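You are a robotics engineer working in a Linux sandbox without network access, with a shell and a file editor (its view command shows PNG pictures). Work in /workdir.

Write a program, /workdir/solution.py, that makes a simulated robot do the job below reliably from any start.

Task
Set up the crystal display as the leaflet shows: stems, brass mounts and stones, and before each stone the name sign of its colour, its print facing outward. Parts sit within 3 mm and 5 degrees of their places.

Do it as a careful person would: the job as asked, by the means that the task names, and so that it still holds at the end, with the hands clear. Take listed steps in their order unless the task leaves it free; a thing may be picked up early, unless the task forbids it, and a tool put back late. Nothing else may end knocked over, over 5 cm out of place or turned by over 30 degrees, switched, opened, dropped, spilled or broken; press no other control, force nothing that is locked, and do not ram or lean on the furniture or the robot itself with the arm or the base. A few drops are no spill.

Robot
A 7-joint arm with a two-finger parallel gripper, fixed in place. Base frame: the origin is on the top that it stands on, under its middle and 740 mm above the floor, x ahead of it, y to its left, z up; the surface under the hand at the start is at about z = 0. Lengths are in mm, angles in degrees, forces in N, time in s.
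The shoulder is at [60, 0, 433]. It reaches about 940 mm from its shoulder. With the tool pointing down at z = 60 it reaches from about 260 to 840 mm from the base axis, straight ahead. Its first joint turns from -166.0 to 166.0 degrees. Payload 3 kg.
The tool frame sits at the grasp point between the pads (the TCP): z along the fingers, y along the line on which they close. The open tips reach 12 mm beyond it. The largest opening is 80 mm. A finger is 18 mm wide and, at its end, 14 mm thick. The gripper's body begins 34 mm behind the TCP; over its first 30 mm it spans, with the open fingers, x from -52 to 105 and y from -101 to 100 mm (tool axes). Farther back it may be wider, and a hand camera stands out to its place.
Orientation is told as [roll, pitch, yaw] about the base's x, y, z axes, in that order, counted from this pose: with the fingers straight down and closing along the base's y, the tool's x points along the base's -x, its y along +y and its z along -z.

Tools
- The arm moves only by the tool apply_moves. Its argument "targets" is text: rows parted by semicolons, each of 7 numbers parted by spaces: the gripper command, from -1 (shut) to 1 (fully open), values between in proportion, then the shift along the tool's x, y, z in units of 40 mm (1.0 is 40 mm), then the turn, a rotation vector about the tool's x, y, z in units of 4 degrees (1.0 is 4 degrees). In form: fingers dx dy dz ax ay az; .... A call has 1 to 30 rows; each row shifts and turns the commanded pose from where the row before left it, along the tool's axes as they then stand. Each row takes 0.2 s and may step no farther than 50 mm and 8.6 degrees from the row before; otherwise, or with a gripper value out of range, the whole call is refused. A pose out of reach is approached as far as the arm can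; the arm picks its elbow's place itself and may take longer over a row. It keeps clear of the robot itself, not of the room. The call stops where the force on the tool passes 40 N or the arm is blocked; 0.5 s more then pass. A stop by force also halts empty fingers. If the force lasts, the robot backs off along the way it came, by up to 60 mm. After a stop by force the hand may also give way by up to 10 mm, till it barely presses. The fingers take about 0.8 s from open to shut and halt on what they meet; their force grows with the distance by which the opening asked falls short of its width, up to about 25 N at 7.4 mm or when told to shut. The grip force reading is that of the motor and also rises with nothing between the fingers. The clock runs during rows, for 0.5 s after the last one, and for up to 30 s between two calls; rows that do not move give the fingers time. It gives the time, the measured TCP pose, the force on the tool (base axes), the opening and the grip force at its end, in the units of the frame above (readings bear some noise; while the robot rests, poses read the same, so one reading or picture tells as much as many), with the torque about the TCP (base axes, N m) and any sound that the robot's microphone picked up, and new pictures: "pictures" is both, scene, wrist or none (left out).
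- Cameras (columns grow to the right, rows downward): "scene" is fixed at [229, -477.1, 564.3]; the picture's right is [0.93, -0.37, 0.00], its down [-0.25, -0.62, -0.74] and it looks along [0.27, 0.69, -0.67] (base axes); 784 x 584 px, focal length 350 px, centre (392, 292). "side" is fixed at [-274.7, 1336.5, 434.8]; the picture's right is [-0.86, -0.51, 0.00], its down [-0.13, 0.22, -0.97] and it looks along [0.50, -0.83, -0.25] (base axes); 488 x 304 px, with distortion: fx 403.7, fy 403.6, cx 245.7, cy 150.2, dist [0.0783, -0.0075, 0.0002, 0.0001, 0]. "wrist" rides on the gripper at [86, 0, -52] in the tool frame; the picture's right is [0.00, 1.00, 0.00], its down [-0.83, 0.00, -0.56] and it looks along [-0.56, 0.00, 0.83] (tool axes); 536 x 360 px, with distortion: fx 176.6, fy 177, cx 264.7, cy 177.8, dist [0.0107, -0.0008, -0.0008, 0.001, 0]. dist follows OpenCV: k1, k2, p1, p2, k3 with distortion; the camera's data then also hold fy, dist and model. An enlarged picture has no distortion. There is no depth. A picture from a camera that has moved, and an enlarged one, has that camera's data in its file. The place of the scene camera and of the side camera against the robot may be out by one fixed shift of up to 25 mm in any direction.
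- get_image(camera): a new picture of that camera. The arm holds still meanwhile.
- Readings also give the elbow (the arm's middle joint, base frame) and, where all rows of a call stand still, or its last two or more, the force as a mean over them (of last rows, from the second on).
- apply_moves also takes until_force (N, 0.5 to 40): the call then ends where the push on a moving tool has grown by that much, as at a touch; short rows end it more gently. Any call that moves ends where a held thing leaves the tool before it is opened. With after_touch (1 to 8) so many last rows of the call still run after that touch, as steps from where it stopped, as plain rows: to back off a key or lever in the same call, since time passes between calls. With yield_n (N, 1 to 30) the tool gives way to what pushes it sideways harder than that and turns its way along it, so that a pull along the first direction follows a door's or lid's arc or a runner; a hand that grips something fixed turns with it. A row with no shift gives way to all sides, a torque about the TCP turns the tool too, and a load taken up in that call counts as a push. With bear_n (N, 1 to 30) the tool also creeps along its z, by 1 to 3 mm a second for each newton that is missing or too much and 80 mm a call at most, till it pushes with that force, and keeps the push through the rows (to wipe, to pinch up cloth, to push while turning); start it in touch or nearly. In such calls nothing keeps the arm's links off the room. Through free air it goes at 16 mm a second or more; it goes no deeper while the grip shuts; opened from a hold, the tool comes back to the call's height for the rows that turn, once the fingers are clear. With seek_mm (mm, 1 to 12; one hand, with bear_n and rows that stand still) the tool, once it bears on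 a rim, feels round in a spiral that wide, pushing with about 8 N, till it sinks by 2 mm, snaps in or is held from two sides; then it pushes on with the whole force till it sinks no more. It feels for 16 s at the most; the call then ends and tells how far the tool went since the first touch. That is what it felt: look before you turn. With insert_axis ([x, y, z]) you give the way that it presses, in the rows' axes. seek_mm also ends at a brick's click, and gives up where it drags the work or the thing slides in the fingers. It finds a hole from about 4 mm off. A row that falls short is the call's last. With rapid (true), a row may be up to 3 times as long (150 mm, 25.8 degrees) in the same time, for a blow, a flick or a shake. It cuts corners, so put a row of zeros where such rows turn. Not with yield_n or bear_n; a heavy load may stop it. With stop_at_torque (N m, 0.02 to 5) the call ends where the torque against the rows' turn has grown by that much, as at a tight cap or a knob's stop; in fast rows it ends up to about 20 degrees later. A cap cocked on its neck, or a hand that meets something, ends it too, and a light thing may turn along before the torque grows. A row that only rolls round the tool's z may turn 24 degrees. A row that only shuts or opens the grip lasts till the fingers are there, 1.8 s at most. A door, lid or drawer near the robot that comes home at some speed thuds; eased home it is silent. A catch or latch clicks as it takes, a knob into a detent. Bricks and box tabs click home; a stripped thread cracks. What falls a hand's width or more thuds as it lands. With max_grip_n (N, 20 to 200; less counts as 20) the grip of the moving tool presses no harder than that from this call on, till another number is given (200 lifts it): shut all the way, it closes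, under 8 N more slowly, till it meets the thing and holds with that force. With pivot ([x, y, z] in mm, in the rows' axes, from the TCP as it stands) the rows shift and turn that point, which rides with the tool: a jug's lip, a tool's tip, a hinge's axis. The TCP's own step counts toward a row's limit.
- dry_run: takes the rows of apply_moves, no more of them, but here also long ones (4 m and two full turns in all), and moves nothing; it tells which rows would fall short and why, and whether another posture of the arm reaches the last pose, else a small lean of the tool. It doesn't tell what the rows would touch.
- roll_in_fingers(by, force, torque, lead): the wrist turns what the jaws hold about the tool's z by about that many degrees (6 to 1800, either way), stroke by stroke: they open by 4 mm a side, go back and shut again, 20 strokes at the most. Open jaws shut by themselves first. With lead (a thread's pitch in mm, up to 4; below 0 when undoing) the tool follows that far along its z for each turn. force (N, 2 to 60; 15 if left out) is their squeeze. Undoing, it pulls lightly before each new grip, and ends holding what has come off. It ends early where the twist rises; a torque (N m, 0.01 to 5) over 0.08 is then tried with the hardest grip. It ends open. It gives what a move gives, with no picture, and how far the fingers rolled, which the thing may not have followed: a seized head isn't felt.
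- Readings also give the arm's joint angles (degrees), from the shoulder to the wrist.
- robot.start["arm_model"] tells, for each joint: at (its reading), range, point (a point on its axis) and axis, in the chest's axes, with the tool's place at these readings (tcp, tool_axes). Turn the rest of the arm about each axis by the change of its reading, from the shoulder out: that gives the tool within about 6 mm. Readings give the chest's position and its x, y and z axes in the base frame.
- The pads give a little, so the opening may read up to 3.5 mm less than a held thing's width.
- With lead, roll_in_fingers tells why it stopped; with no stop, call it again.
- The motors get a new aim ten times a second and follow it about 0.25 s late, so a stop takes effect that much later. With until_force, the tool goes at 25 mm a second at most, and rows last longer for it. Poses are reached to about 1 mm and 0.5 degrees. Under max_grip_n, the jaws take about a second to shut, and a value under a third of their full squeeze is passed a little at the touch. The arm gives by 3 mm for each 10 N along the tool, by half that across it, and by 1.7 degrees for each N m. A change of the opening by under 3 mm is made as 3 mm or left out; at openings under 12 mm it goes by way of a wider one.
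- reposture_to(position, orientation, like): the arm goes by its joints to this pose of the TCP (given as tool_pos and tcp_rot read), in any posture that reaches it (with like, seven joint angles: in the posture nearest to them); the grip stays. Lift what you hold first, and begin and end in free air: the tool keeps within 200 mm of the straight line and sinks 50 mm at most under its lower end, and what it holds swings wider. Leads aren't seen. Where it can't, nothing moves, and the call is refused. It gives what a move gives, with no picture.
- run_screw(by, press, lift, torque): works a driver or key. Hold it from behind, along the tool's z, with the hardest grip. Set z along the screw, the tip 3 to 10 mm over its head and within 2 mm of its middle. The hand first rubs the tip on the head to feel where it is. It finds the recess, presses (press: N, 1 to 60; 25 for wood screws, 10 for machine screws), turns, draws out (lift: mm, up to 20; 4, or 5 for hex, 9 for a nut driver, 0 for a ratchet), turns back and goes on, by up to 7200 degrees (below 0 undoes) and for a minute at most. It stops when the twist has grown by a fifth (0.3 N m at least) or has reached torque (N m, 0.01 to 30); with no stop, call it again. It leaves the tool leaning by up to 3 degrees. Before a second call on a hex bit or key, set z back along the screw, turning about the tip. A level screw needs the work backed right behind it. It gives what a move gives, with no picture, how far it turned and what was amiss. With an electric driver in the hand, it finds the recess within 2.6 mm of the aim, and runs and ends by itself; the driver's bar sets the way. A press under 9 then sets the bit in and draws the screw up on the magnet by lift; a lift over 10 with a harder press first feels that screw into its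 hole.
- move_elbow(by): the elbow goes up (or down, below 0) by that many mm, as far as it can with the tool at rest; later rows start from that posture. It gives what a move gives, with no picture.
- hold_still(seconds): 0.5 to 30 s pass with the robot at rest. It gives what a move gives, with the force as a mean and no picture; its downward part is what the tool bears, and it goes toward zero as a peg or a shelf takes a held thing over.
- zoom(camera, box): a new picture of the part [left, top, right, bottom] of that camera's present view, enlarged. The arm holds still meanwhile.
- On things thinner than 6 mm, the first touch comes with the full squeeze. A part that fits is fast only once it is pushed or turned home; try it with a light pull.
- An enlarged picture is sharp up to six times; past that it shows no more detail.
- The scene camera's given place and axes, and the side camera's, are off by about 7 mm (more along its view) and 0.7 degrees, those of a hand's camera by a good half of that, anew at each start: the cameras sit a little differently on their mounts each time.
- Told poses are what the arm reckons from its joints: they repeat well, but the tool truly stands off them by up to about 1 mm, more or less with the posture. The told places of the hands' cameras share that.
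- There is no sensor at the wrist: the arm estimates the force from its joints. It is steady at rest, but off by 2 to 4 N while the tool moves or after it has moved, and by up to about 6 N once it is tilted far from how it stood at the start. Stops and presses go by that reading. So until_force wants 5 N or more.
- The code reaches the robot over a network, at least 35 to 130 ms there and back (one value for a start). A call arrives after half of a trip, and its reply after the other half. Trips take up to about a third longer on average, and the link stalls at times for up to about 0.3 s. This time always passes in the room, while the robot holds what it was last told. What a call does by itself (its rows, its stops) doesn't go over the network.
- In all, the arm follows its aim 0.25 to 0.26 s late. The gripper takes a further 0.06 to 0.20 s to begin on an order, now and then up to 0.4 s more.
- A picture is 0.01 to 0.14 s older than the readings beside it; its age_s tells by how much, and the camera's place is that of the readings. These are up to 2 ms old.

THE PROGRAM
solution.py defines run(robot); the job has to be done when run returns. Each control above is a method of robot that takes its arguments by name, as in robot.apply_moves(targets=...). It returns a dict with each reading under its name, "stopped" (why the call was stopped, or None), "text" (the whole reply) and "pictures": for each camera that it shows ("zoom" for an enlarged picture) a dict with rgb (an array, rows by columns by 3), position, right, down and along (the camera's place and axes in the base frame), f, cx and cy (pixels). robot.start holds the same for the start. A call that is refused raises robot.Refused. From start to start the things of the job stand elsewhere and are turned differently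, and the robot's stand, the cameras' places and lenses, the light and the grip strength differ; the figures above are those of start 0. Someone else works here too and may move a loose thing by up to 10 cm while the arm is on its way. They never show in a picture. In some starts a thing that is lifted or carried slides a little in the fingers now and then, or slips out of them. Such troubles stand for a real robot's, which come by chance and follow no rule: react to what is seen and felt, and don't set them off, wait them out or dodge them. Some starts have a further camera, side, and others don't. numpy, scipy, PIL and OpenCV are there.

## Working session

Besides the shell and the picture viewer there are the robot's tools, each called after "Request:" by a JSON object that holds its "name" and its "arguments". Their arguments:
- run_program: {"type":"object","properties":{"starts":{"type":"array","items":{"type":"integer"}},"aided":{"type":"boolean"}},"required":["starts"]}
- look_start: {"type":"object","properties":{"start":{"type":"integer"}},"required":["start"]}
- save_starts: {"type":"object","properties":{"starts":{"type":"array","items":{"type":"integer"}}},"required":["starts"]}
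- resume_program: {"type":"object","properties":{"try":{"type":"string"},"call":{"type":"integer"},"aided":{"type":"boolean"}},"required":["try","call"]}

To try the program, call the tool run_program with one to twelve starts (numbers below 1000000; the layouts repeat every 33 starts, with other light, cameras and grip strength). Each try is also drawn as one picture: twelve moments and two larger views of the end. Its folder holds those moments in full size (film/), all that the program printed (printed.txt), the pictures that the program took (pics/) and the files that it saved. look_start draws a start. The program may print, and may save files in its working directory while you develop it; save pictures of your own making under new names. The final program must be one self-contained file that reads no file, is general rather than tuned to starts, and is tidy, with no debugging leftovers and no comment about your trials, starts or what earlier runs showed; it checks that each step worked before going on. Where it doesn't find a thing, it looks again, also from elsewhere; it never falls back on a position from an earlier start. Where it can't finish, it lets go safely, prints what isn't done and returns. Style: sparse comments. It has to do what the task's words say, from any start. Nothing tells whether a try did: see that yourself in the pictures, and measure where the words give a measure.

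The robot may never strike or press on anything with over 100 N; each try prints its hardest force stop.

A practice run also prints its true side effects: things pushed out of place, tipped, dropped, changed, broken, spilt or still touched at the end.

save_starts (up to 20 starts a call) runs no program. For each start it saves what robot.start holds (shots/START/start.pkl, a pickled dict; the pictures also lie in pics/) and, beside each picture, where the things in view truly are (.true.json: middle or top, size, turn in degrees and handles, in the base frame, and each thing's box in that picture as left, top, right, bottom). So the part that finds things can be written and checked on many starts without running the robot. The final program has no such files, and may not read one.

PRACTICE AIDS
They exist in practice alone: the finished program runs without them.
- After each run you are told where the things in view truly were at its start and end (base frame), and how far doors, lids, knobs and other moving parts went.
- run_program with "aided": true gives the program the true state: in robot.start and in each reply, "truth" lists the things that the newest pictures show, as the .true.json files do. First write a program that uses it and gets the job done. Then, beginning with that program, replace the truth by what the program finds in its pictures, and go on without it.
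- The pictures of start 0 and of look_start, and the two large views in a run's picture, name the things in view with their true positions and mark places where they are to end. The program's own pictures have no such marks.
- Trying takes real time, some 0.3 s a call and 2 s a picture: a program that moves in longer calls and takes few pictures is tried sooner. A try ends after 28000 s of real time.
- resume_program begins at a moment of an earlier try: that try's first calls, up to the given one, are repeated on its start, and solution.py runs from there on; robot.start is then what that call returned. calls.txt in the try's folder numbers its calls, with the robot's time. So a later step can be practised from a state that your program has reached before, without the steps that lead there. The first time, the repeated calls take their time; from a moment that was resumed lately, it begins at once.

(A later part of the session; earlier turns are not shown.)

```bash
cd /workdir && cat src/10_kin.py src/20_view.py src/30_shapes.py
```

```text
import contextlib
import itertools
from typing import NamedTuple

import cv2
import numpy as np
from scipy import ndimage, optimize, signal
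from scipy.spatial import ConvexHull, KDTree
from scipy.spatial.transform import Rotation

# ---------------------------------------------------------------- poses

X, Y, Z = np.eye(3)
DOWN = np.diag([-1.0, 1.0, -1.0])


def unit(v):
    v = np.asarray(v, float)
    return v / np.maximum(np.linalg.norm(v, axis=-1, keepdims=True), 1e-12)


def turn(axis, deg):
    return Rotation.from_rotvec(np.asarray(axis, float) * deg, degrees=True).as_matrix()


def pose(p=(0, 0, 0), R=None):
    T = np.eye(4)
    T[:3, 3] = p
    if R is not None:
        T[:3, :3] = R
    return T


def upright(x, y, z=0.0, yaw=0.0):
    return pose((x, y, z), turn(Z, yaw))


def inv(T):
    return pose(-T[:3, :3].T @ T[:3, 3], T[:3, :3].T)


def apply(T, pts):
    return np.asarray(pts, float) @ T[:3, :3].T + T[:3, 3]


def shifted(T, d):
    return pose(T[:3, 3] + d, T[:3, :3])


def twist(v):
    """Pose from a shift in mm and a rotation vector in degrees."""
    return pose(v[:3], turn(v[3:], 1.0))


def rotvec(R):
    return Rotation.from_matrix(R).as_rotvec(degrees=True)


def yaw_of(T):
    return np.degrees(np.arctan2(T[1, 0], T[0, 0]))


def angle(a, b):
    return np.degrees(np.arccos(np.clip(unit(a) @ unit(b), -1, 1)))


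def lean_of(T):
    return angle(T[:3, 2], Z)


def wrap(deg, period=360.0):
    return (deg + period / 2) % period - period / 2


# ---------------------------------------------------------------- arm kinematics

SHOULDER = np.array([60.0, 0.0, 433.0])
LINKS = [(0, 0, 0), (0, 0, -90), (0, 316, 90), (82.5, 0, 90), (-82.5, 384, -90), (0, 0, 90), (88, 207, 90)]
JOINT_MIN = np.array([-164.0, -70, -164, 6, -164, -33, -209])
JOINT_MAX = np.array([164.0, 99, 164, 174, 164, 179, 119])
JOINT_SIGN = np.array([1, 1, 1, -1, 1, -1, 1])
JOINT_ZERO = np.array([0, 0, 0, 0, 0, 180, 0])
FLIP = np.diag([-1.0, -1.0, 1.0])
QUARTER = {0: np.eye(3), 90: turn(X, 90).round(), -90: turn(X, -90).round()}


def about_z(rad):
    R = np.zeros(np.shape(rad) + (3, 3))
    R[..., 0, 0] = R[..., 1, 1] = np.cos(rad)
    R[..., 1, 0] = np.sin(rad)
    R[..., 0, 1] = -R[..., 1, 0]
    R[..., 2, 2] = 1
    return R


def link_frames(q):
    """Origins (n, 7, 3) and axes (n, 7, 3, 3) of the links; the last is the tool."""
    t = np.radians(np.atleast_2d(q) * JOINT_SIGN + JOINT_ZERO)
    p, R = np.tile(SHOULDER, (len(t), 1)), np.tile(np.eye(3), (len(t), 1, 1))
    origins, axes = [], []
    for k, (a, d, alpha) in enumerate(LINKS):
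        p = p + a * R[:, :, 0]
        R = R @ QUARTER[alpha] @ about_z(t[:, k])
        p = p + d * R[:, :, 2]
        origins.append(p)
        axes.append(R)
    axes[-1] = axes[-1] @ FLIP
    return np.stack(origins, 1), np.stack(axes, 1)


def tool_pose(q):
    p, R = link_frames(q)
    return pose(p[0, 6], R[0, 6])


def joint_room(q):
    return np.minimum(q - JOINT_MIN, JOINT_MAX - q)


def postures(T, step=3.0):
    """All joint sets that reach a tool pose, sampled over the last joint."""
    q7 = np.radians(np.tile(np.arange(JOINT_MIN[6], JOINT_MAX[6], step), 2))
    branch = np.repeat([1, -1], len(q7) // 2)
    R6 = T[:3, :3] @ FLIP @ about_z(-q7) @ QUARTER[-90]
    V = T[:3, 3] - 207 * T[:3, 2] - 88 * R6[:, :, 0] - SHOULDER
    upper, fore = np.hypot(82.5, 316), np.hypot(82.5, 384)
    bend = ((V ** 2).sum(1) - upper ** 2 - fore ** 2) / (2 * upper * fore)
    q4 = -np.arccos(np.clip(bend, -1, 1)) - np.arctan2(82.5, 316) - np.arctan2(82.5, 384)
    vx = 82.5 * np.cos(q4) + 316 * np.sin(q4) - 82.5
    vy = -82.5 * np.sin(q4) + 316 * np.cos(q4) + 384
    V6 = np.einsum('nij,ni->nj', R6, V)
    ratio = vy / np.maximum(np.hypot(V6[:, 0], V6[:, 1]), 1e-9)
    q6 = np.arctan2(V6[:, 0], V6[:, 1]) + branch * np.arccos(np.clip(ratio, -1, 1))
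    R5 = R6 @ about_z(-q6) @ QUARTER[-90]
    V5 = np.einsum('nij,ni->nj', R5, V)
    q5 = np.arctan2(-V5[:, 1] * np.sign(vx), V5[:, 0] * np.sign(vx))
    R3 = R5 @ about_z(-q5) @ QUARTER[90] @ about_z(-q4) @ QUARTER[-90]
    found = []
    for s in (1, -1):
        q1 = np.arctan2(s * R3[:, 1, 2], s * R3[:, 0, 2])
        q2 = s * np.arccos(np.clip(R3[:, 2, 2], -1, 1))
        q3 = np.arctan2(s * R3[:, 2, 1], -s * R3[:, 2, 0])
        q = (np.degrees(np.stack([q1, q2, q3, q4, q5, q6, q7], 1)) - JOINT_ZERO) * JOINT_SIGN
        q[:, :6] = wrap(q[:, :6])
        found.append(q[(abs(bend) < 1) & (abs(ratio) < 1) & (joint_room(q).min(1) > 0)])
    return np.concatenate(found)


def track(q, T, rounds=5):
    """Carries joint sets to a nearby tool pose by the least joint motion; also gives the miss in mm."""
    q = np.atleast_2d(q).astype(float)
    for k in range(rounds + 1):
        p, R = link_frames(q)
        spin = Rotation.from_matrix(T[:3, :3] @ R[:, 6].transpose(0, 2, 1)).as_rotvec()
        error = np.concatenate([T[:3, 3] - p[:, 6], 300 * spin], 1)
        if k == rounds or abs(error).max() < 0.02:
            return q, np.linalg.norm(error, axis=1)
        axis = R[:, :, :, 2] * JOINT_SIGN[:, None]
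        J = np.concatenate([np.cross(axis, p[:, 6:] - p), 300 * axis], 2)
        pull = np.linalg.solve(J.transpose(0, 2, 1) @ J + 9 * np.eye(6), error[..., None])
        q = np.clip(q + np.clip(np.degrees(J @ pull)[..., 0], -20, 20), JOINT_MIN, JOINT_MAX)


# ---------------------------------------------------------------- pictures

CAMERA = pose((86, 0, -52), np.stack([Y, unit([-0.8262, 0, -0.5634]), unit([-0.5634, 0, 0.8262])], 1))


class Block(NamedTuple):
    """A box, or a cylinder about its z, by its pose and half sizes."""
    T: np.ndarray
    half: np.ndarray
    round: bool = False

    def moved(self, T):
        return self._replace(T=T @ self.T)

    def grown(self, by):
        return self._replace(half=self.half + by)

    def distance(self, pts):
        c = abs((pts - self.T[:3, 3]) @ self.T[:3, :3])
        if self.round:
            out = np.stack([np.hypot(c[..., 0], c[..., 1]), c[..., 2]], -1) - self.half[1:]
        else:
            out = c - self.half
        return np.sqrt((np.maximum(out, 0) ** 2).sum(-1)) + np.minimum(out.max(-1), 0)

    def entry(self, eye, pts):
        """At which fraction of the way from eye to each point the block begins, if it is on that line."""
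        o = (eye - self.T[:3, 3]) @ self.T[:3, :3]
        d = (pts - eye) @ self.T[:3, :3]
        d = np.where(abs(d) < 1e-9, 1e-9, d)
        a, b = (-self.half - o) / d, (self.half - o) / d
        near, far = np.minimum(a, b).max(-1), np.maximum(a, b).min(-1)
        if self.round:
            dd = (d[..., :2] ** 2).sum(-1)
            mid = -(d[..., :2] @ o[:2]) / dd
            span = np.sqrt(np.maximum(mid ** 2 - (o[:2] @ o[:2] - self.half[0] ** 2) / dd, 0))
            near, far = np.maximum(near, mid - span), np.minimum(far, mid + span)
        return np.where((near < far) & (far > 0), near, np.inf)

    def hides(self, eye, pts):
        return self.entry(eye, pts) < 1


def box(low, high):
    low, high = np.array(low, float), np.array(high, float)
    return Block(pose((low + high) / 2), (high - low) / 2)


def under(z):
    return box((-3000, -3000, -100), (3000, 3000, z))


def drum(radius, low, high, x=0.0, y=0.0):
    return Block(pose((x, y, (low + high) / 2)), np.array([radius, radius, (high - low) / 2]), True)


def hand_blocks(opening):
    blocks = [box((-23, -104, -100), (23, 104, -32))]
    for s in (-1, 1):
        blocks.append(Block(pose((0, s * (opening / 2 + 7.5), 2.5)), np.array([10.0, 8, 10])))
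        blocks.append(Block(pose((0, s * (opening / 2 + 16), -21)), np.array([11.5, 12, 14])))
    return blocks


class View:
    """A picture of the wrist camera, with the pose it was taken from."""

    def __init__(self, picture, tool, opening):
        self.rgb = np.ascontiguousarray(picture['rgb'])
        axes = np.stack([picture['right'], picture['down'], picture['along']], 1)
        self.told = pose(picture['position'], Rotation.from_matrix(axes).as_matrix())
        self.focal = np.array([picture['f'], picture.get('fy', picture['f'])], float)
        self.centre = np.array([picture['cx'], picture['cy']], float) - 0.5
        self.dist = np.array(picture.get('dist', np.zeros(5)), float)
        self.size = np.array(self.rgb.shape[1::-1])
        self.tool, self.opening = tool, opening
        self.smooth = cv2.GaussianBlur(self.rgb.astype(np.float32), (0, 0), 0.7)
        self.mount(np.eye(4))

    def mount(self, error):
        self.T = self.told @ error
        self.eye = self.T[:3, 3]
        return self

    def project(self, pts):
        c = (pts - self.eye) @ self.T[:3, :3]
        n = c[..., :2] / np.maximum(c[..., 2:], 1e-3)
        if self.dist.any():
            k1, k2, p1, p2, _ = self.dist
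            x, y = np.clip(n[..., 0], -3, 3), np.clip(n[..., 1], -3, 3)
            r2 = x * x + y * y
            k = 1 + k1 * r2 + k2 * r2 * r2
            n = np.stack([x * k + 2 * p1 * x * y + p2 * (r2 + 2 * x * x),
                          y * k + p1 * (r2 + 2 * y * y) + 2 * p2 * x * y], -1)
        return np.clip(n * self.focal + self.centre, -2e4, 2e4)

    def rays(self, uv):
        K = np.array([[self.focal[0], 0, self.centre[0]], [0, self.focal[1], self.centre[1]], [0, 0, 1]])
        n = cv2.undistortPoints(np.asarray(uv, float).reshape(-1, 1, 2), K, self.dist).reshape(-1, 2)
        return unit(np.c_[n, np.ones(len(n))]) @ self.T[:3, :3].T

    def on_level(self, uv, z):
        d = self.rays(uv)
        return self.eye + d * (z - self.eye[2]) / np.minimum(d[:, 2:], -1e-3)

    def inside(self, uv, border=1):
        return ((uv >= border) & (uv <= self.size - 1 - border)).all(-1)

    def sees(self, pts, blocks=()):
        seen = self.inside(self.project(pts), 2)
        for block in [b.moved(self.tool) for b in hand_blocks(self.opening)] + list(blocks):
            seen &= ~block.hides(self.eye, pts)
        return seen

    def sample(self, uv, image=None):
        image = self.smooth if image is None else image
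        flat = uv.reshape(-1, uv.shape[-2], 2).astype(np.float32)
        out = cv2.remap(image, flat, None, cv2.INTER_LINEAR, borderMode=cv2.BORDER_REPLICATE)
        return out.reshape(uv.shape[:-1] + image.shape[2:])

    def colours(self, pts):
        return self.sample(self.project(pts))


# ---------------------------------------------------------------- shapes

def ring(radius, z, sides=48, x=0.0, y=0.0, phase=0.0):
    a = np.radians(phase + np.arange(sides) * 360 / sides)
    return np.stack([x + radius * np.cos(a), y + radius * np.sin(a), np.full(sides, float(z))], 1)


def lathe(profile, sides=48, phase=0.0):
    return np.concatenate([ring(r, z, sides if r else 1, phase=phase) for r, z in profile])


def frame(x0, x1, y0, y1, z):
    return np.array([[x0, y0, z], [x1, y0, z], [x1, y1, z], [x0, y1, z]], float)


def corners(block):
    x, y, z = block.half
    return apply(block.T, np.concatenate([frame(-x, x, -y, y, -z), frame(-x, x, -y, y, z)]))


class Shape:
    """Convex bodies and loops drawn on their faces (anticlockwise from outside), with enclosing blocks."""

    def __init__(self, bodies, blocks, loops=(), crease=0.5):
        self.bodies, self.blocks, self.loops, self.planes = bodies, blocks, loops, []
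        edges = []
        for points in bodies:
            hull = ConvexHull(points)
            face, side = np.nonzero(hull.neighbors > np.arange(len(hull.simplices))[:, None])
            n1, n2 = hull.equations[face, :3], hull.equations[hull.neighbors[face, side], :3]
            a, b = (points[hull.simplices[face, (side + k) % 3]] for k in (1, 2))
            fold = (n1 * n2).sum(1)
            edges.append(np.c_[a, b, n1, n2, crease * (fold < 0.93)][fold < 0.99999])
            self.planes.append(np.unique(hull.equations.round(5), axis=0))
        for loop in loops:
            normal = unit(np.cross(loop[1] - loop[0], loop[2] - loop[1]))
            edges.append(np.c_[loop, np.roll(loop, 1, 0), np.tile(np.r_[normal, normal, 1], (len(loop), 1))])
        self.edges = np.concatenate(edges)
        self.points = np.concatenate(bodies)
        self.height = self.points[:, 2].max()
        self.middle = (self.points.min(0) + self.points.max(0)) / 2
        self.radius = np.linalg.norm(self.points - self.middle, axis=1).max()

    def hides(self, eye, pts):
        hidden = np.zeros(len(pts), bool)
        for planes in self.planes:
            slope = (pts - eye) @ planes[:, :3].T
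            cut = -(planes[:, :3] @ eye + planes[:, 3] + 0.15) / np.where(abs(slope) < 1e-9, 1e-9, slope)
            near, far = np.where(slope < 0, cut, 0).max(1), np.where(slope < 0, 1, cut).min(1)
            hidden |= near < np.minimum(far, 1)
        return hidden

    def skin(self, count):
        """Points that are spread evenly over the edges."""
        pts = np.linspace(self.edges[:, :3], self.edges[:, 3:6], 13).reshape(-1, 3)
        apart, picks = np.linalg.norm(pts - self.middle, axis=1) + 1000, []
        for _ in range(count):
            picks.append(pts[apart.argmax()])
            apart = np.minimum(apart, np.linalg.norm(pts - picks[-1], axis=1))
        return np.array(picks)

    def over(self, axis):
        """Half a turn about the middle."""
        return pose(self.middle) @ pose(R=turn(axis, 180)) @ pose(-self.middle)

    def outline(self, eye, spacing):
        """Points, directions and weights of the edges seen from eye (all in the shape's frame)."""
        e = self.edges
        front = [((eye - e[:, :3]) * e[:, k:k + 3]).sum(1) > 0 for k in (6, 9)]
        worth = np.where(front[0] != front[1], 1.0, (front[0] & front[1]) * e[:, 12])
        e, worth = e[worth > 0], worth[worth > 0]
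        count = np.ceil(np.linalg.norm(e[:, 3:6] - e[:, :3], axis=1) / spacing).astype(int)
        part = (np.arange(count.sum()) - np.repeat(count.cumsum() - count, count) + 0.5) / np.repeat(count, count)
        e, worth, count = (np.repeat(v, count, 0) for v in (e, worth, count))
        run = e[:, 3:6] - e[:, :3]
        pts = e[:, :3] + part[:, None] * run
        way = unit(np.where(e[:, 12:] > 0, run, np.cross(e[:, 6:9] + e[:, 9:12], eye - pts)))
        weight = worth * np.linalg.norm(np.cross(way, unit(eye - pts)), axis=1) * abs((run * way).sum(1)) / count
        keep = weight > 0.02
        if len(self.planes) > 1:
            keep &= ~self.hides(eye, pts)
        return pts[keep], way[keep], weight[keep]


def slab(depth, length, low, high, loops=()):
    block = box((-depth / 2, -length / 2, low), (depth / 2, length / 2, high))
    return Shape([corners(block)], [block], loops)


def stem_shape(length):
    return Shape([lathe([(4, 0), (5, 1), (5, length - 1.2), (4, length)], 32)], [drum(5, 0, length)], crease=0.3)


def prism(sides, shoulder, height):
    return Shape([lathe([(15.35, 0), (14.55, shoulder), (0, height)], sides)], [drum(15.3, 0, height)])


def egg(radius, middle, half, taper):
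    a = np.radians(np.arange(-48, 90, 9.2))
    profile = np.c_[radius * np.cos(a) * (1 - taper * np.sin(a)), middle + half * np.sin(a)]
    bodies = [lathe(list(profile) + [(0, middle + half)], 40), lathe([(15.1, 0), (15.1, 5.7)], 40)]
    return Shape(bodies, [drum(radius + 0.3, 6, middle + half), drum(15.2, 0, 6)], crease=0)


# The base's frame: x from its front to its back, y to the left, origin under the middle.
BASE_TOP = 32.0
HOLE_X, SLOT_X = 18.0, -34.0
PLACES = 62.0 * np.arange(2, -3, -1)
BASE = slab(110, 320, 2, BASE_TOP,
            [ring(r, BASE_TOP, 24, HOLE_X, y) for y in PLACES for r in (5.2, 8.5)]
            + [frame(SLOT_X - 2.3, SLOT_X + 2.3, y - 25.3, y + 25.3, BASE_TOP) for y in PLACES])
STEM_RACK = slab(60, 250, 2, 37, [ring(6.3, 37, 24, 0, y) for y in range(-100, 101, 50)])
SIGN_RACK = slab(210, 75, 2, 20, [frame(x - 3.15, x + 3.15, -26.1, 26.1, 20) for x in range(-80, 81, 40)])
STEM_SEATS = [pose((0, 50 * k, 12)) for k in range(-2, 3)]
SIGN_SEATS = [pose((40 * k, 0, 11)) for k in range(-2, 3)]

MAT_HALF = np.array([378.0, 578.5])
MAT = slab(*2 * MAT_HALF, 0, 0.2)

SHEET_WIDTH, SHEET_HEIGHT, SHEET_LEAN = 424.0, 304.0, 29.5
SHEET = pose(R=turn(Y, SHEET_LEAN - 90))
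LEAFLET = Shape([apply(SHEET, corners(box((0, -SHEET_WIDTH / 2, -1), (SHEET_HEIGHT, SHEET_WIDTH / 2, 0))))],
                [box((0, -SHEET_WIDTH / 2, -120), (SHEET_HEIGHT, SHEET_WIDTH / 2, 0)).moved(SHEET)])

PLATE = box((-200, -135, 70), (150, 215, 100))
STAND = [PLATE, drum(110, 0, 70), drum(35, 100, 1500, -172, 170), drum(75, 100, 245, 60),
         box((-100, -98, 100), (60, 98, 240))]


class Grip(NamedTuple):
    """Where the fingers close: their turn about the part's axis, the spot on the part and its width there.

    The spot lies at pad (across, along) on the fingers; with a drop the part is let go that far above its seat."""
    yaw: float
    height: float
    width: float
    cost: float = 0.0
    aside: float = 0.0
    pad: tuple = (0, 0)
    drop: float = 0.0

    @property
    def spot(self):
        return turn(Z, self.yaw) @ [self.aside, 0, self.height]

    def held(self, tilt):
        """The part's pose in the tool, which leans by the tilt about its closing line."""
        R = turn(Z, self.yaw) @ turn(Y, tilt) @ DOWN
        return inv(pose(self.spot - R @ [self.pad[0], 0, self.pad[1]], R))


class Kind(NamedTuple):
    """A sort of part: its shape, the turns that leave it the same, its grips and how deep it sits in its seat."""
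    name: str
    shape: Shape
    turns: np.ndarray
    grips: list
    depth: float

    @property
    def round(self):
        return self.turns is ANY


def every(step):
    return np.arange(0, 360, step, dtype=float)


def with_tips(*grips):
    """The grips, also with the part nearer to the fingers' tips and corners."""
    return [g._replace(pad=pad, cost=g.cost + cost) for g in grips
            for pad, cost in (((0, 0), 0), ((0, 6), 1), ((5, 7), 3), ((-5, 7), 3))]


def sign_grips():
    faces = with_tips(*[Grip(90, 28, 4, 2 * (aside != 0), aside) for aside in (0, -17, 17)])
    ends = [Grip(0, 28, 50, 2.5), Grip(0, 28, 50, 4, pad=(0, 12), drop=9), Grip(0, 6, 50, 5)]
    return [g._replace(yaw=g.yaw + flip) for g in faces + ends for flip in (0, 180)]


def crystal(sides, shoulder, height, grip):
    grips = [Grip(45, grip, 20.9)] if sides == 4 else [Grip(0, grip, 25.6), Grip(90, grip, 29.4, 2.5)]
    return Kind('stone', prism(sides, shoulder, height), every(360 / sides), with_tips(*grips), 6.0)


ANY = every(15)
PRINT = np.array([[-2.0, 24, 11], [-2, -24, 11], [-2, -24, 33], [-2, 24, 33]])
SIGN = Kind('sign', slab(4, 50, 0, 34, [PRINT]), every(360), sign_grips(), 9.0)
STEM_LENGTHS = (60, 60, 90, 90, 120)
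STEMS = {n: Kind('stem', stem_shape(n), ANY, [Grip(0, n - h, 10, c) for h, c in ((22, 0), (14, 0.3), (5, 1.5))], 18.0)
         for n in set(STEM_LENGTHS)}
MOUNT = Kind('mount', Shape([lathe([(12, 14), (19.5, 20), (19.5, 26.2)]), lathe([(12, 0), (12, 14)])],
                            [drum(19.5, 18, 26.2), drum(12, 0, 18)], [ring(16.5, 26.2), ring(5.3, 0, 24)[::-1]]),
             ANY, with_tips(Grip(0, 23, 39)) + [Grip(0, 5, 24, 5, pad=(0, 8))], 12.0)
STONES = {
    'purple': crystal(6, 48, 66, 37),
    'pink': Kind('stone', egg(21.7, 22, 21.6, 0), ANY, with_tips(Grip(0, 23, 43)), 6.0),
    'green': Kind('stone', egg(20, 27, 30.7, 0.077), ANY, with_tips(Grip(0, 27, 40)), 6.0),
    'blue': crystal(4, 58, 70, 42),
    'yellow': crystal(6, 32, 52, 24),
}
LOOSE = [(MOUNT, None)] + [(kind, colour) for colour, kind in STONES.items()]
INVENTORY = LOOSE + LOOSE[:1] * 4 + [(SIGN, colour) for colour in STONES] + [(STEMS[n], None) for n in STEM_LENGTHS]
HUES = {'purple': 280, 'pink': 352, 'green': 140, 'blue': 226, 'yellow': 42}
```

```bash
cd /workdir && cat src/70_job.py
```

```text
# ---------------------------------------------------------------- looking over the table

class Trouble(Exception):
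    """A step did not work as planned."""


class Mishap(Trouble):
    what = ''

    def __init__(self, part):
        super().__init__('the %s %s' % (part, self.what))
        self.part = part


class Missing(Mishap):
    what = 'is not where it was'


class Askew(Mishap):
    what = 'sits askew'


FOUND = 0.45
SURVEY = np.array([0, -34, 0, 142, 0, 82, 0.0])
LETTERED = 0.03


class Surveyor:
    """Moves the wrist camera about and keeps the scene up to date."""

    def __init__(self, robot):
        self.arm = Arm(robot)
        self.scene, self.views, self.rng = None, [], np.random.default_rng(0)
        self.part = self.grip = self.held = self.taken = None
        self.last_seen, self.lost, self.failed = {}, [], []

    def balls(self):
        balls = hand_balls(self.arm.opening)
        return np.r_[balls, balls_of(self.part.shape, self.held)] if self.part else balls

    def gripping(self):
        return -min(3.8, self.grip.width / 2) < self.arm.opening - self.grip.width < 2.5

    def check_grip(self):
        part = self.part
        if part:
            part.T = self.arm.T @ self.held
            if not self.gripping():
                self.arm.open_to(0)
            if self.arm.opening < min(3.0, self.grip.width / 2):
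                self.part = None
                raise Missing(part)

    def follow(self, way):
        for a, b in zip(way, way[1:]):
            for q in np.linspace(a, b, int(np.ceil((abs(b - a) / [45, 35, 45, 35, 50, 50, 120]).max())) + 1)[1:]:
                there = self.arm.hop(q)
                self.check_grip()
                if not there or np.linalg.norm(link_frames([q, self.arm.q])[0][:, 3:5].T @ [1, -1], axis=0).max() > 45:
                    return False
        return True

    def travel(self, q):
        arm = self.arm
        for _ in range(4):
            blocks = for_hand(self.scene.blocks(self.part)) + self.scene.room
            way = Router(self.balls(), blocks, [self.scene.low]).route(arm.q, q)
            if way and self.follow(way):
                return
            if arm.stopped:
                raise Trouble('stopped on the way: %s' % arm.stopped)
            if not way:
                arm.slide(shifted(arm.T, 30 * Z), until_force=15)
        if arm.miss(tool_pose(q)) > 6:
            raise Trouble('found no way')

    def see(self, pts, distance=260.0, wish=along(-Z, 70), stay=0.0, border=1.15):
        """A picture of some points, wide if no border is given; the arm stays if it sees them from near enough."""
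        eye = self.arm.T @ CAMERA
        c = apply(inv(eye), pts)
        near = [b.moved(self.arm.T).grown(4) for b in hand_blocks(self.arm.opening)] + STAND
        inner = (pts + 3 * pts.mean(0)) / 4
        if not ((abs(c[:, :2]) < c[:, 2:] * [1.4, 0.95]).all() and np.linalg.norm(c, axis=1).mean() < stay
                and not any(b.hides(eye[:3, 3], pts).any() for b in near)
                and not any(b.grown(6).hides(eye[:3, 3], inner).any() for b in self.scene.blocks())):
            q = plan_view(self.scene, pts, distance, self.arm.q, self.balls(), wish)
            if q is None:
                raise Trouble('found no place to look from')
            self.travel(q)
        return self.arm.look(pts if border else None, border)

    def sweep(self, near=None, known=(), reach=540.0, nooks=False):
        """Wide pictures of what the known views don't show of the mat, those near a point first."""
        scene = self.scene
        pts = mat_grid(scene.table, 10, 35.0, 25).reshape(-1, 3)
        for thing in scene.things[1:] if nooks else ():
            x, y, _ = thing.shape.blocks[0].half
            rim = apply(thing.T, frame(-x - 6, x + 6, -y - 6, y + 6, 6))
            top = level_grid(thing.T, (10 - x, x), (10 - y, y), thing.shape.height + 5, 30.0)
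            pts = np.r_[pts, top.reshape(-1, 3), np.linspace(rim, np.roll(rim, 1, 0), 8, False).reshape(-1, 3)]
        pts = pts[np.min([b.distance(pts) for b in scene.blocks()], 0) > (4 if nooks else 25)]
        pts = pts[(apply(inv(scene.leaflet.T), pts)[:, 0] < 0) | (abs(apply(inv(scene.leaflet.T), pts)[:, 1]) > 230)]
        pts = pts[PLATE.grown(-30 * nooks * (X + Y)).distance(pts + 75 * Z) > 0]
        apart = np.linalg.norm(pts[:, None] - pts, axis=-1)

        def hidden(view):
            return ~view.sees(pts, scene.blocks()) | (np.linalg.norm(pts - view.eye, axis=1) > reach)

        todo, tries = np.all([np.ones(len(pts), bool)] + [hidden(v) for v in known], 0), np.zeros(len(pts))
        while todo.any():
            crowd = (apart < 110) @ todo.astype(int)
            merit = crowd if near is None else 4 * np.minimum(crowd, 15) - np.linalg.norm(pts - near, axis=1)
            k = np.where(todo, merit, -np.inf).argmax()
            if near is None and crowd[k] < 8:
                return
            patch = pts[todo & (apart[k] < 110)]
            tries += apart[k] < 60
            todo &= tries < 1 + nooks
            try:
                view = self.see(patch, 290 if nooks else 340, border=None)
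            except Trouble:
                continue
            todo &= hidden(view)
            yield view

    def survey(self):
        arm = self.arm
        heading = np.degrees(np.arctan2(*(arm.T[:3, 3] - SHOULDER)[1::-1]))
        arm.hop(np.r_[heading, SURVEY[1:]])
        for heading in np.linspace(-90, 90, 7)[::1 if heading < 0 else -1]:
            if arm.hop(np.r_[heading, SURVEY[1:]]):
                self.views.append(arm.look())
        self.scene = Scene(self.views)

    def calibrate(self):
        base = self.scene.base
        views = [self.see(base.points, far, along(base.T[:3, :3] @ way))
                 for far, way in ((260, (1, 0, -1.2)), (300, (0, 1, -3)), (240, (-1, 0, -2)), (300, (0, -1, -1.2)))]
        for spread in ((12, 12, 8, 3), (2, 2, 2, 1)):
            fits = [fit(BASE, base.T, [v], FREE[[0, 1, 2, 5]], spread, STAND) for v in views]
            good = [k for k, f in enumerate(fits) if f.score > 0.45]
            if len(good) < 3:
                raise Trouble('the base is not where it seemed')
            self.arm.error, base.T = calibrate([views[k] for k in good], [fits[k].T for k in good],
                                               self.arm.error, STAND)
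            for view in self.views + views:
                view.mount(self.arm.error)
        self.views += list(self.sweep(known=self.views + views, reach=800.0))
        self.scene = Scene(self.views + views)
        self.scene.base.T = base.T

    def refit(self, thing, views, spread, blocks=None):
        blocks = self.scene.blocks(thing) if blocks is None else blocks
        return fit(thing.shape, thing.T, views, level_ways(thing.shape, thing.T), spread, blocks)

    def find_again(self, thing):
        """Looks for a rack or the base that is not where it seemed."""
        scene, views = self.scene, []
        for view in self.sweep(thing.middle):
            views.append(view)
            found = find_block(thing.shape, views, scene.table, scene.mat, scene.blocks(thing, *scene.parts))
            if found.score > 0.62 and found.seen > 0.6:
                flip = thing.shape is not BASE and found.T[:3, 0] @ thing.T[:3, 0] < 0
                thing.T = found.T @ upright(0, 0, 0, 180 * flip)
                return
        raise Trouble('a rack or the base was not found')

    def see_rack(self, rack, height, wish):
        for again in (False, True):
            if again:
                self.find_again(rack)
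            view = self.see(np.r_[rack.points, rack.points + (height - rack.shape.height) * Z], 300, wish())
            found = self.refit(rack, [view], (10, 10, 4))
            if found.score > 0.5:
                rack.T = found.T
                return view
        raise Trouble('a rack was not found')

    def count_stems(self):
        rack = self.scene.stem_rack

        def wish():
            return along(rack.T[:3, 0] * np.sign(rack.T[:3, 0] @ (rack.middle - SHOULDER)) - 1.2 * Z, 25)

        view = self.see_rack(rack, 135, wish)
        merits = np.zeros((len(STEM_SEATS), len(STEM_LENGTHS)))
        for (i, seat), (length, kind) in itertools.product(enumerate(STEM_SEATS), STEMS.items()):
            found = fit(kind.shape, rack.T @ seat, [view], FREE[[0, 1, 3, 4]], (1, 1, 1, 1), rack.blocks)
            merits[i, np.equal(STEM_LENGTHS, length)] = (found.score - 0.4) * (length - 15)
        for i, k in zip(*optimize.linear_sum_assignment(-merits)):
            kind = STEMS[STEM_LENGTHS[k]]
            self.scene.parts.append(Thing(kind.shape, STEM_SEATS[i], kind, holder=rack))
        self.scene.low = under(68)

    def count_signs(self):
        rack = self.scene.sign_rack
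        if rack.T[:3, 0] @ self.scene.table[:3, 0] < 0:
            rack.T = rack.T @ upright(0, 0, 0, 180)
        signs = [Thing(SIGN.shape, seat, SIGN, holder=rack) for seat in SIGN_SEATS]
        self.scene.parts += signs
        view = self.see_rack(rack, 45, lambda: facing(-rack.T[:3, 0]))
        misses = []
        for sign in signs:
            miss = self.print_misses(sign, view)
            for _ in range(2):
                if miss is None:
                    miss = self.print_misses(sign, self.see(sign.points, 250, facing(-sign.T[:3, 0])))
                if miss is None:
                    sign.local = sign.seat = sign.seat @ upright(0, 0, 0, 180)
            misses.append(np.full(len(HUES), 60.0) if miss is None else miss)
        for i, k in zip(*optimize.linear_sum_assignment(misses)):
            signs[i].colour = list(HUES)[k]

    def front(self, sign, view, low, high):
        """The colours of a band across a sign's front and how much lettering it bears, if the view shows it."""
        y, z = np.meshgrid(np.linspace(-20, 20, 41), np.linspace(low, high, 15))
        pts = apply(sign.T, np.c_[np.full(y.size, -2), y.ravel(), z.ravel()])
        pts = pts[view.sees(pts, self.scene.blocks(sign))]
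        if len(pts) < 150 or unit(sign.middle - view.eye) @ sign.T[:3, 0] < 0.22:
            return None, 0.0
        rgb = view.colours(pts)
        return rgb, np.percentile(abs(np.diff(np.log(rgb.sum(1) + 20))), 85)

    def print_misses(self, sign, view):
        """How far the hue of a sign's front is from each colour, or None if no print shows."""
        rgb, lettering = self.front(sign, view, 14, 28)
        if rgb is None:
            return None
        hue, chroma = hue_and_chroma(rgb, self.scene.mat)
        misses = np.median(hue_misses(hue[chroma >= np.median(chroma)]), 0)
        return misses if lettering > LETTERED or misses[:-1].min() < 20 else None

    def read_sign(self, sign, views):
        """Turns a sign's pose over so that its lettering is where the views show it, or else out of their sight."""
        readings = []
        for T in [sign.T] + [sign.T @ SIGN.shape.over(axis) for axis in (Z, X, Y)]:
            sign.T = T
            readings.append(max(((self.front(sign, v, 19.5, 24.5)[1], v, T) for v in views), key=lambda r: r[0]))
        lettering, view, T = max(readings, key=lambda r: r[0])
        sign.unread = lettering < 2 * LETTERED
        sign.T = min(readings, key=lambda r: r[0])[2] if sign.unread else T
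        misses = None if sign.unread else self.print_misses(sign, view)
        if misses is not None:
            others = [p.colour for p in self.scene.parts if p.kind is SIGN and p is not sign]
            sign.colour = min((miss, c) for miss, c in zip(misses, HUES) if c not in others)[1]

    def read_leaflet(self):
        leaflet = self.scene.leaflet
        lower = frame(0, SHEET_HEIGHT / 2, -SHEET_WIDTH / 2, SHEET_WIDTH / 2, 0)
        for far, aside in ((330, 0), (300, 0.4), (300, -0.4), (420, 0)):
            view = self.see(apply(leaflet.T @ SHEET, lower), far, along(leaflet.T[:3, :3] @ [1, aside, -0.9], 25))
            leaflet.T = self.refit(leaflet, [view], (12, 12, 2)).T
            design = read_design(view, leaflet.T)
            if design:
                return design
        raise Trouble('the leaflet could not be read')

    def missing(self):
        """The parts whose place is not known, as kind and colour."""
        wanted = list(INVENTORY)
        for part in self.scene.parts:
            if (part.kind, part.colour) in wanted:
                wanted.remove((part.kind, part.colour))
        return wanted

    def forget(self, part):
        for thing in [p for p in self.scene.parts if p.rests_on(part)]:
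            self.last_seen[thing.kind.name, thing.colour] = thing.middle
            self.lost.append((thing.kind, thing.colour))
            self.scene.parts.remove(thing)

    def admit(self, thing):
        """Adds a part to the scene; a loose stone of its colour is then no longer where it was."""
        scene = self.scene
        twins = [p for p in scene.parts if p.kind is thing.kind and p.colour and p.colour == thing.colour]
        new = not any(p.holder or p is self.part for p in twins)
        if new:
            scene.parts = [p for p in scene.parts if p not in twins] + [thing]
        return new

    def notice(self, view):
        """Adds the upright mounts and stones that a view shows unaccounted for; tells whether there were any."""
        scene, news = self.scene, False
        for blob in [b for b in Backdrop(scene, view).blobs() if b.grain < 2.5][:6]:
            score, thing = scene.explain(blob, [view])
            if score > 0.42 and all(np.linalg.norm(p.middle - thing.middle) > 15 for p in scene.parts):
                news = self.admit(thing) or news
        return news

    def miss(self, view):
        """Forgets the loose parts nearby that a wide view doesn't show in their places."""
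        scene, count = self.scene, len(self.scene.parts)
        for part in [p for p in scene.parts if not p.holder and np.linalg.norm(p.middle - view.eye) < 330]:
            pts = (part.points[::3] + part.middle) / 2
            if view.sees(pts, [b.grown(3) for b in scene.blocks(part)]).all():
                if (stands_out(view.colours(pts), scene.mat_in(view)) > 0.5).mean() < 0.25:
                    self.forget(part)
        return len(scene.parts) < count

    def gather(self, views):
        """Takes a closer look at whatever stands on the mat unaccounted for."""
        scene, spots = self.scene, []
        for blob in sorted((b for v in views for b in Backdrop(scene, v).blobs()), key=lambda b: b.grain):
            spot = blob.view.on_level(blob.uv, 22)[0]
            if all(np.linalg.norm(spot - s) > 35 for _, s in spots):
                score, thing = scene.explain(blob, views)
                if score > 0.12:
                    spots.append((score, thing.middle))
        for _, spot in sorted(spots, key=lambda s: (s[0] < 0.28, np.arctan2(s[1][1], s[1][0]))):
            if self.missing() and all(np.linalg.norm(p.middle - spot) > 25 for p in scene.parts):
                self.notice(self.see(spot + corners(box((-45, -45, -25), (45, 45, 40))), 330, stay=600))

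    def identify(self, spot, wanted):
        """Looks at a spot from three sides and adds the wanted part that is there, however it lies."""
        scene, backdrops = self.scene, []
        border = 1 + max(kind.shape.radius for kind, _ in wanted) / 22
        for _ in range(3):
            wish = unlike([spot - b.view.eye for b in backdrops])
            backdrops.append(Backdrop(scene, self.see(spot + ring(25, 0, 8), 230, wish, border=border)))
        found = [(scene.pose_of(kind, spot, backdrops), kind, colour) for kind, colour in wanted]
        (score, overlap, T), kind, colour = max(found, key=lambda f: f[0][0] * f[0][1])
        if score > FOUND and score * overlap > 0.2:
            thing = Thing(kind.shape, T, kind, colour)
            if kind is SIGN:
                self.read_sign(thing, [b.view for b in backdrops])
            self.admit(thing)

    def search(self, kind, colour):
        """Looks for a part, from where it was last seen outward; tells whether it turned up."""
        before, spots = self.missing().count((kind, colour)), []
        near = self.last_seen.get((kind.name, colour), self.scene.base.middle) * [1, 1, 0]
        for view in self.sweep(near, reach=420.0, nooks=True):
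            self.miss(view)
            for blob in Backdrop(self.scene, view).blobs(on_wood=True)[:4]:
                wanted = [w for k, w in enumerate(self.missing())
                          if may_be(*w, blob.colour) and w not in self.missing()[:k]]
                if wanted and blob.grain < 3 and all(np.linalg.norm(blob.spot - s) > 25 for s in spots):
                    spots.append(blob.spot)
                    with contextlib.suppress(Trouble):
                        self.identify(blob.spot, wanted)
                if self.missing().count((kind, colour)) < before:
                    return True
        return False

    def recover(self):
        """Looks for what has just gone astray, which may lie in the way."""
        while self.lost and not self.part:
            wanted = self.lost.pop()
            if wanted in self.missing():
                self.search(*wanted)

    def take_stock(self):
        self.survey()
        self.calibrate()
        self.count_stems()
        design = self.read_leaflet()
        self.count_signs()
        self.gather(self.views)
        for view in self.sweep(self.scene.base.middle, self.views) if self.missing() else ():
            self.gather([view])
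            if not self.missing():
                break
        self.lost = self.missing()
        self.recover()
        return design
```

```bash
cd /workdir && cat src/80_build.py
```

```text
# ---------------------------------------------------------------- carrying parts

def next_try(tried, spread):
    """The likeliest offset of a seat, given those at which the part did not go in."""
    spots = np.stack(np.meshgrid(*[np.linspace(-3, 3, 25)] * 2), -1).reshape(-1, 2)
    belief = np.exp(-0.5 * ((spots / spread) ** 2).sum(1))
    for spot in tried:
        belief *= 1 - 0.97 * np.exp(-(np.linalg.norm(spots - spot, axis=1) / 0.8) ** 6)
    return spots[belief.argmax()]


class Handler(Surveyor):
    """Takes parts up and sets them down."""

    def source(self, part):
        load, blocks = balls_of(part.shape, part.T), self.scene.blocks(part)
        lifts = np.arange(0, 40.0, 2)
        clear = hand_gaps([pose(z * Z) for z in lifts], load, blocks) > 1
        return Site(self.scene, part, part.T, max(lifts[clear.argmax()] + 6, 11), 7.0, avoid=self.failed)

    def target(self, part, holder, seat):
        T = holder.T @ seat if holder else seat
        depth = holder.shape.height - seat[2, 3] if holder else 0.0
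        return Site(self.scene, part, T, depth + HOVER, 4.0, T[:3, 3] + depth * Z)

    def plan(self, part, holder, seat):
        """The best transfer; if either end of a lying part will do for its top, it is left with the better one."""
        plans, either = [], (part.kind.name == 'stem' or part.unread) and abs(lean_of(part.T) - 90) < 40
        for T in [part.T] + [part.T @ part.shape.over(X)] * bool(either):
            part.T = T
            plans.append((plan_transfer(self.source(part), self.target(part, holder, seat), self.arm.q), T))
        plan, part.T = min(plans, key=lambda p: p[0].cost if p[0] else np.inf)
        return plan

    def locate(self, part, spread):
        view = self.arm.look(np.r_[part.points + spread, part.points - spread], 1.3)
        if part.holder:
            self.check_seat(part.root, view)
            found = self.measure(part, [view])
        else:
            found = self.refit(part, [view], (spread, spread, spread))
        if found.score < FOUND and found.seen > 0.3:
            raise Missing(part)
        if found.score > FOUND:
            part.T = found.T

    def grasp(self, part, plan):
        arm, visit, planned = self.arm, plan.take, part.T
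        arm.open_to(plan.grip.width + 14)
        self.travel(visit.q_empty)
        view = arm.look()
        if any([self.miss(view), self.notice(view)]):
            raise Trouble('things have been moved')
        for T, spread, step in ((visit.empty[0], 6, 20), (visit.at, 3, 3.5)):
            self.locate(part, spread)
            goal = part.T @ inv(planned) @ T
            if part.kind.round and lean_of(planned) < 30:
                goal = shifted(T, apply(part.T - planned, plan.grip.spot))
            if not arm.slide(goal, step, until_force=10) and arm.miss(goal) > 2.5:
                self.failed.append(visit.at)
                arm.slide(visit.empty[0])
                arm.slide(visit.empty[1])
                raise Missing(part) if not part.holder else Trouble('the hand met something at the %s' % part)
        arm.settle(goal, 0.6, 2)
        tips = apply(arm.T, frame(-9, 9, 0, 0, 12))[:, 2].min() - part.points[:, 2].min()
        if 0 < tips < 3.5 and lean_of(planned) > 30:
            arm.slide(shifted(arm.T, (0.2 - tips) * Z), step=1)
        arm.open_to(0)
        self.grip, held = plan.grip, inv(arm.T) @ part.T
        if not self.gripping():
            self.failed.append(visit.at)
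            self.let_go(visit)
            raise Missing(part) if not part.holder else Trouble('the fingers missed the %s' % part)
        return self.squared(held, plan.held)

    @staticmethod
    def squared(held, planned):
        """The pads centre a part between them and turn it to their faces."""
        spin = rotvec(held[:3, :3] @ planned[:3, :3].T)
        if abs(spin).max() > 8:
            spin = np.zeros(3)
        return pose([held[0, 3], planned[1, 3], held[2, 3]], turn(Y, spin[1]) @ planned[:3, :3])

    def let_go(self, visit):
        arm = self.arm
        self.part = None
        arm.open_to(max(arm.opening, self.grip.width) + 8)
        offset = arm.T[:3, 3] - visit.at[:3, 3]
        for T in visit.empty:
            arm.slide(pose(T[:3, 3] + offset, arm.T[:3, :3]))

    def take(self, part, plan):
        arm, visit = self.arm, plan.take
        self.held = self.taken = self.grasp(part, plan)
        offset = arm.T[:3, 3] - visit.at[:3, 3]
        for T in visit.loaded:
            arm.slide(pose(T[:3, 3] + offset, arm.T[:3, :3]), step=10, until_force=25)
            if not self.gripping():
                arm.open_to(0)
            if arm.opening < min(3.0, self.grip.width / 2):
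                self.failed.append(visit.at)
                arm.slide(shifted(visit.loaded[-1], offset), until_force=15)
                if not part.holder:
                    raise Missing(part)
                self.locate(part, 3)
                raise Trouble('the %s stayed behind' % part)
        part.holder = part.seat = None
        self.part = part

    def check_hold(self, view):
        """Measures how the part lies in the fingers; tells whether it has sagged or swung."""
        shape, tool = self.part.shape, self.arm.T
        down = unit(np.cross(np.cross(tool[:3, 1], -Z), tool[:3, 1]))
        pads = pose(tool[:3, 3], np.stack([np.cross(tool[:3, 1], down), tool[:3, 1], down], 1))

        def refined(T):
            return fit(shape, T, [view], ways_in(tool, T, range(6)), (2, 1, 2, 1, 2, 2), (),
                       (0.5, 0.4, 0.6, 0.4, 0.7, 1), True)

        def merit(found):
            return (found.score - 0.2) * np.sqrt(found.length)

        best = kept = refined(tool @ self.taken)
        starts = [(4, 0), (13, 0), (22, 0), (31, 0), (4, 15), (4, -15), (18, 15), (18, -15)]
        for sag, swing in starts[:1 if kept.score > 0.72 else 4 if kept.score > 0.55 else None]:
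            T = pads @ pose(sag * Z, turn(Y, swing)) @ inv(pads) @ tool @ self.taken
            found = refined(fit(shape, T, [view], ways_in(pads, T, [0, 1, 2, 4]), (1 + sag / 15, 0.7, 5.5, 7), (),
                                (0.1 + sag / 100, 0.4, 3, 3), True).T)
            if found.score > kept.score + 0.1 and merit(found) > merit(best):
                best = found
        self.held, self.part.T = inv(tool) @ best.T, best.T
        if best is not kept:
            self.taken = self.held
        return best is not kept

    def check_seat(self, holder, view):
        """Measures where the holder stands, which may lean in its own seat."""
        root = holder.root
        found = fit(root.shape, root.T, [view], FREE[[0, 1, 2, 5]], (3, 3, 2, 1), self.scene.blocks(root))
        if found.score < FOUND and found.seen > 0.12:
            self.find_again(root)
            raise Trouble('the base or a rack has been moved')
        root.T = found.T
        if holder is not root:
            found = self.measure(holder, [view])
            if found.score < FOUND - 0.1 and found.seen > 0.3:
                raise Missing(holder)
            holder.T = found.T

    def measure(self, part, views):
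        """The fit of a seated part: upright in its place, or else leaning with what it stands on."""
        blocks = self.scene.blocks(part, *[p for p in self.scene.parts if p.holder is part and p is self.part])
        best = fit(part.shape, part.home, views, FREE[:3], (2, 2, 1), blocks, (0.6, 0.6, 0.2))
        if best.score < 0.62:
            foot = pose(part.home[:3, 3] * [1, 1, 0] + 20 * Z)
            T = fit(part.shape, part.home, views, ways_in(foot, part.home, [3, 4]), (5, 5), blocks).T
            found = fit(part.shape, T, views, FREE, (2, 2, 2, 4, 4, 4), blocks, (1, 1, 1, 2, 2, 2))
            if found.score > best.score + 0.12:
                best = found
        return best

    def line_up(self, holder, seat):
        """Brings the part to just over its seat."""
        arm, part = self.arm, self.part
        for _ in range(4):
            site = self.target(part, holder, seat)
            visit = site.visit(self.grip, self.held, arm.q)
            if not visit:
                raise Trouble('the %s sits too awkwardly in the fingers' % part)
            self.travel(visit.q_loaded)
            for last in (False, True):
                view = arm.look(np.r_[apply(arm.T @ self.held, part.shape.points), site.seat + ring(35, 0, 8),
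                                      [site.seat * [1, 1, 0] + BASE_TOP * Z]])
                if self.check_hold(view) and holder:
                    break
                if holder:
                    self.check_seat(holder, view)
                if last or not holder:
                    return visit
                goal = shifted(site.T @ upright(0, 0, 0, visit.turn) @ inv(self.held),
                               site.rise * Z + self.target(part, holder, seat).seat - site.seat)
                arm.slide(goal, step=10, until_force=8)
                self.check_grip()
        raise Trouble('the %s keeps sliding in the fingers' % part)

    def feel_in(self, mouth, tries):
        """Dabs the part down around where its seat should be, till it goes in."""
        arm, tried = self.arm, []
        across = unit(np.cross(Z, mouth[:3, 1]))
        axes = np.stack([across, np.cross(Z, across)])
        for _ in range(tries):
            aim = shifted(mouth, next_try(tried, (1.1, 0.7)) @ axes + 2 * Z)
            arm.slide(aim, step=6, until_force=8)
            arm.settle(aim)
            tried.append(axes @ (arm.T - mouth)[:3, 3])
            arm.slide(shifted(arm.T, (mouth[2, 3] - 3.5 - arm.T[2, 3]) * Z), step=0.8, until_force=6)
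            self.check_grip()
            if mouth[2, 3] - arm.T[2, 3] > 1.6:
                return True
            arm.slide(shifted(arm.T, 2.5 * Z), step=2.5)
        return False

    def put(self, holder, seat):
        arm, part = self.arm, self.part
        part.trials += 1
        for tries in (6, 14):
            visit = self.line_up(holder, seat)
            site = self.target(part, holder, seat)
            spin = upright(0, 0, 0, visit.turn) @ inv(self.held)
            home = (holder.home @ seat if holder else seat) @ spin
            mouth = shifted(home, site.seat - apply(home @ self.held, (0, 0, 0)))
            if not holder:
                arm.slide(shifted(home, 10 * Z), step=6, until_force=8)
                arm.slide(shifted(home, -20 * Z), step=1.5, until_force=6)
                break
            if self.feel_in(mouth, tries) and self.push_home(home):
                break
            arm.slide(shifted(mouth, HOVER * Z), step=6)
        else:
            raise Trouble('the %s does not go in' % part)
        self.check_grip()
        arm.slide(shifted(arm.T, 0.5 * Z))
        part.holder, part.seat, part.local, part.trials = holder, seat if holder else None, seat, 0
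        self.let_go(visit)
        if lean_of(seat) > 30:
            self.forget(part)
        elif not holder:
            self.locate(part, 8)
        elif part.unread or not self.sits(part, arm.look(part.points, 1.6)):
            self.examine(part)

    def push_home(self, home):
        """Lowers the part in its seat; tells whether it met anything by the depth at which that ends."""
        arm, drop = self.arm, self.grip.drop
        for force in (7, 15):
            arm.slide(shifted(arm.T, (home[2, 3] + (2 if drop else -6) - arm.T[2, 3]) * Z), step=1.5, until_force=force)
            off = (home - arm.T)[:3, 3]
            if np.hypot(*off[:2]) > 1.5:
                arm.slide(shifted(arm.T, off * [1, 1, 0] * (1 - 0.8 / np.hypot(*off[:2])) + 0.5 * Z), step=1.5)
            if -off[2] < 2 + drop:
                break
        return off[2] < 4.5

    def sits(self, part, view):
        found = self.measure(part, [view])
        off = (found.T - part.home)[:3, 3] + (found.T - part.home)[:3, :3] @ part.shape.middle
        if found.score > FOUND:
            part.T = found.T
        return found.score > FOUND and np.linalg.norm(off) < 2.3 and lean_of(found.T) < 3.5

    def examine(self, part):
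        """Looks at a seated part from the front and raises if it is not as it should be."""
        root, colour = part.root, part.colour
        for aside in (0.8, -0.8):
            pts = np.r_[part.points, part.middle * [1, 1, 0] + ring(50, BASE_TOP, 8)]
            sight = part.home[:3, :3] @ [1, aside / 3, -0.9] if part.unread else root.T[:3, :3] @ [1, aside, -1.2]
            view = self.see(pts, 230, along(sight, 30))
            self.check_seat(root, view)
            if part.unread:
                self.read_sign(part, [view])
                if part.colour != colour or np.trace(part.T[:3, :3].T @ part.home[:3, :3]) < 0:
                    part.seat = part.local
                    raise Askew(part)
            if self.sits(part, view):
                return
        if self.measure(part, [view]).score < FOUND:
            raise Missing(part)
        raise Askew(part)

    def drag(self, handle, shift):
        """Pulls the base or the sign rack along by a sign that stands in it."""
        arm, holder = self.arm, handle.holder
        plan = self.plan_drag(handle, shift)
        if not plan:
            raise Trouble('found no way to move the base or a rack')
        self.grasp(handle, plan)
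        start = arm.T
        arm.slide(shifted(start, shift), step=4, until_force=35)
        arm.settle(shifted(start, shift), 0.5, 2)
        holder.T = shifted(holder.T, (arm.T - start)[:3, 3] * [1, 1, 0])
        self.let_go(plan.leave)
        self.see_rack(holder, 45, lambda: along(-Z, 50))

    def push(self, part):
        """Sweeps a loose part that can't be gripped into the open; tells whether there was a way."""
        arm = self.arm
        q, stroke = plan_push(self.scene, part, arm.q, self.rng)
        if not stroke:
            return False
        arm.open_to(0)
        self.travel(q)
        if arm.slide(shifted(stroke[1], 15 * Z), until_force=8) and arm.slide(stroke[1], step=2, until_force=7):
            arm.slide(stroke[2], step=4, until_force=12)
            part.T = shifted(part.T, (arm.T - stroke[1])[:3, 3])
        arm.slide(shifted(arm.T, (stroke[3] - stroke[2])[:3, 3]))
        self.forget(part)
        return True

    def plan_drag(self, handle, shift):
        source = self.source(handle)
        with self.scene.supposing({handle.holder: shifted(handle.holder.T, shift)}):
            return plan_transfer(source, self.source(handle), self.arm.q)
```

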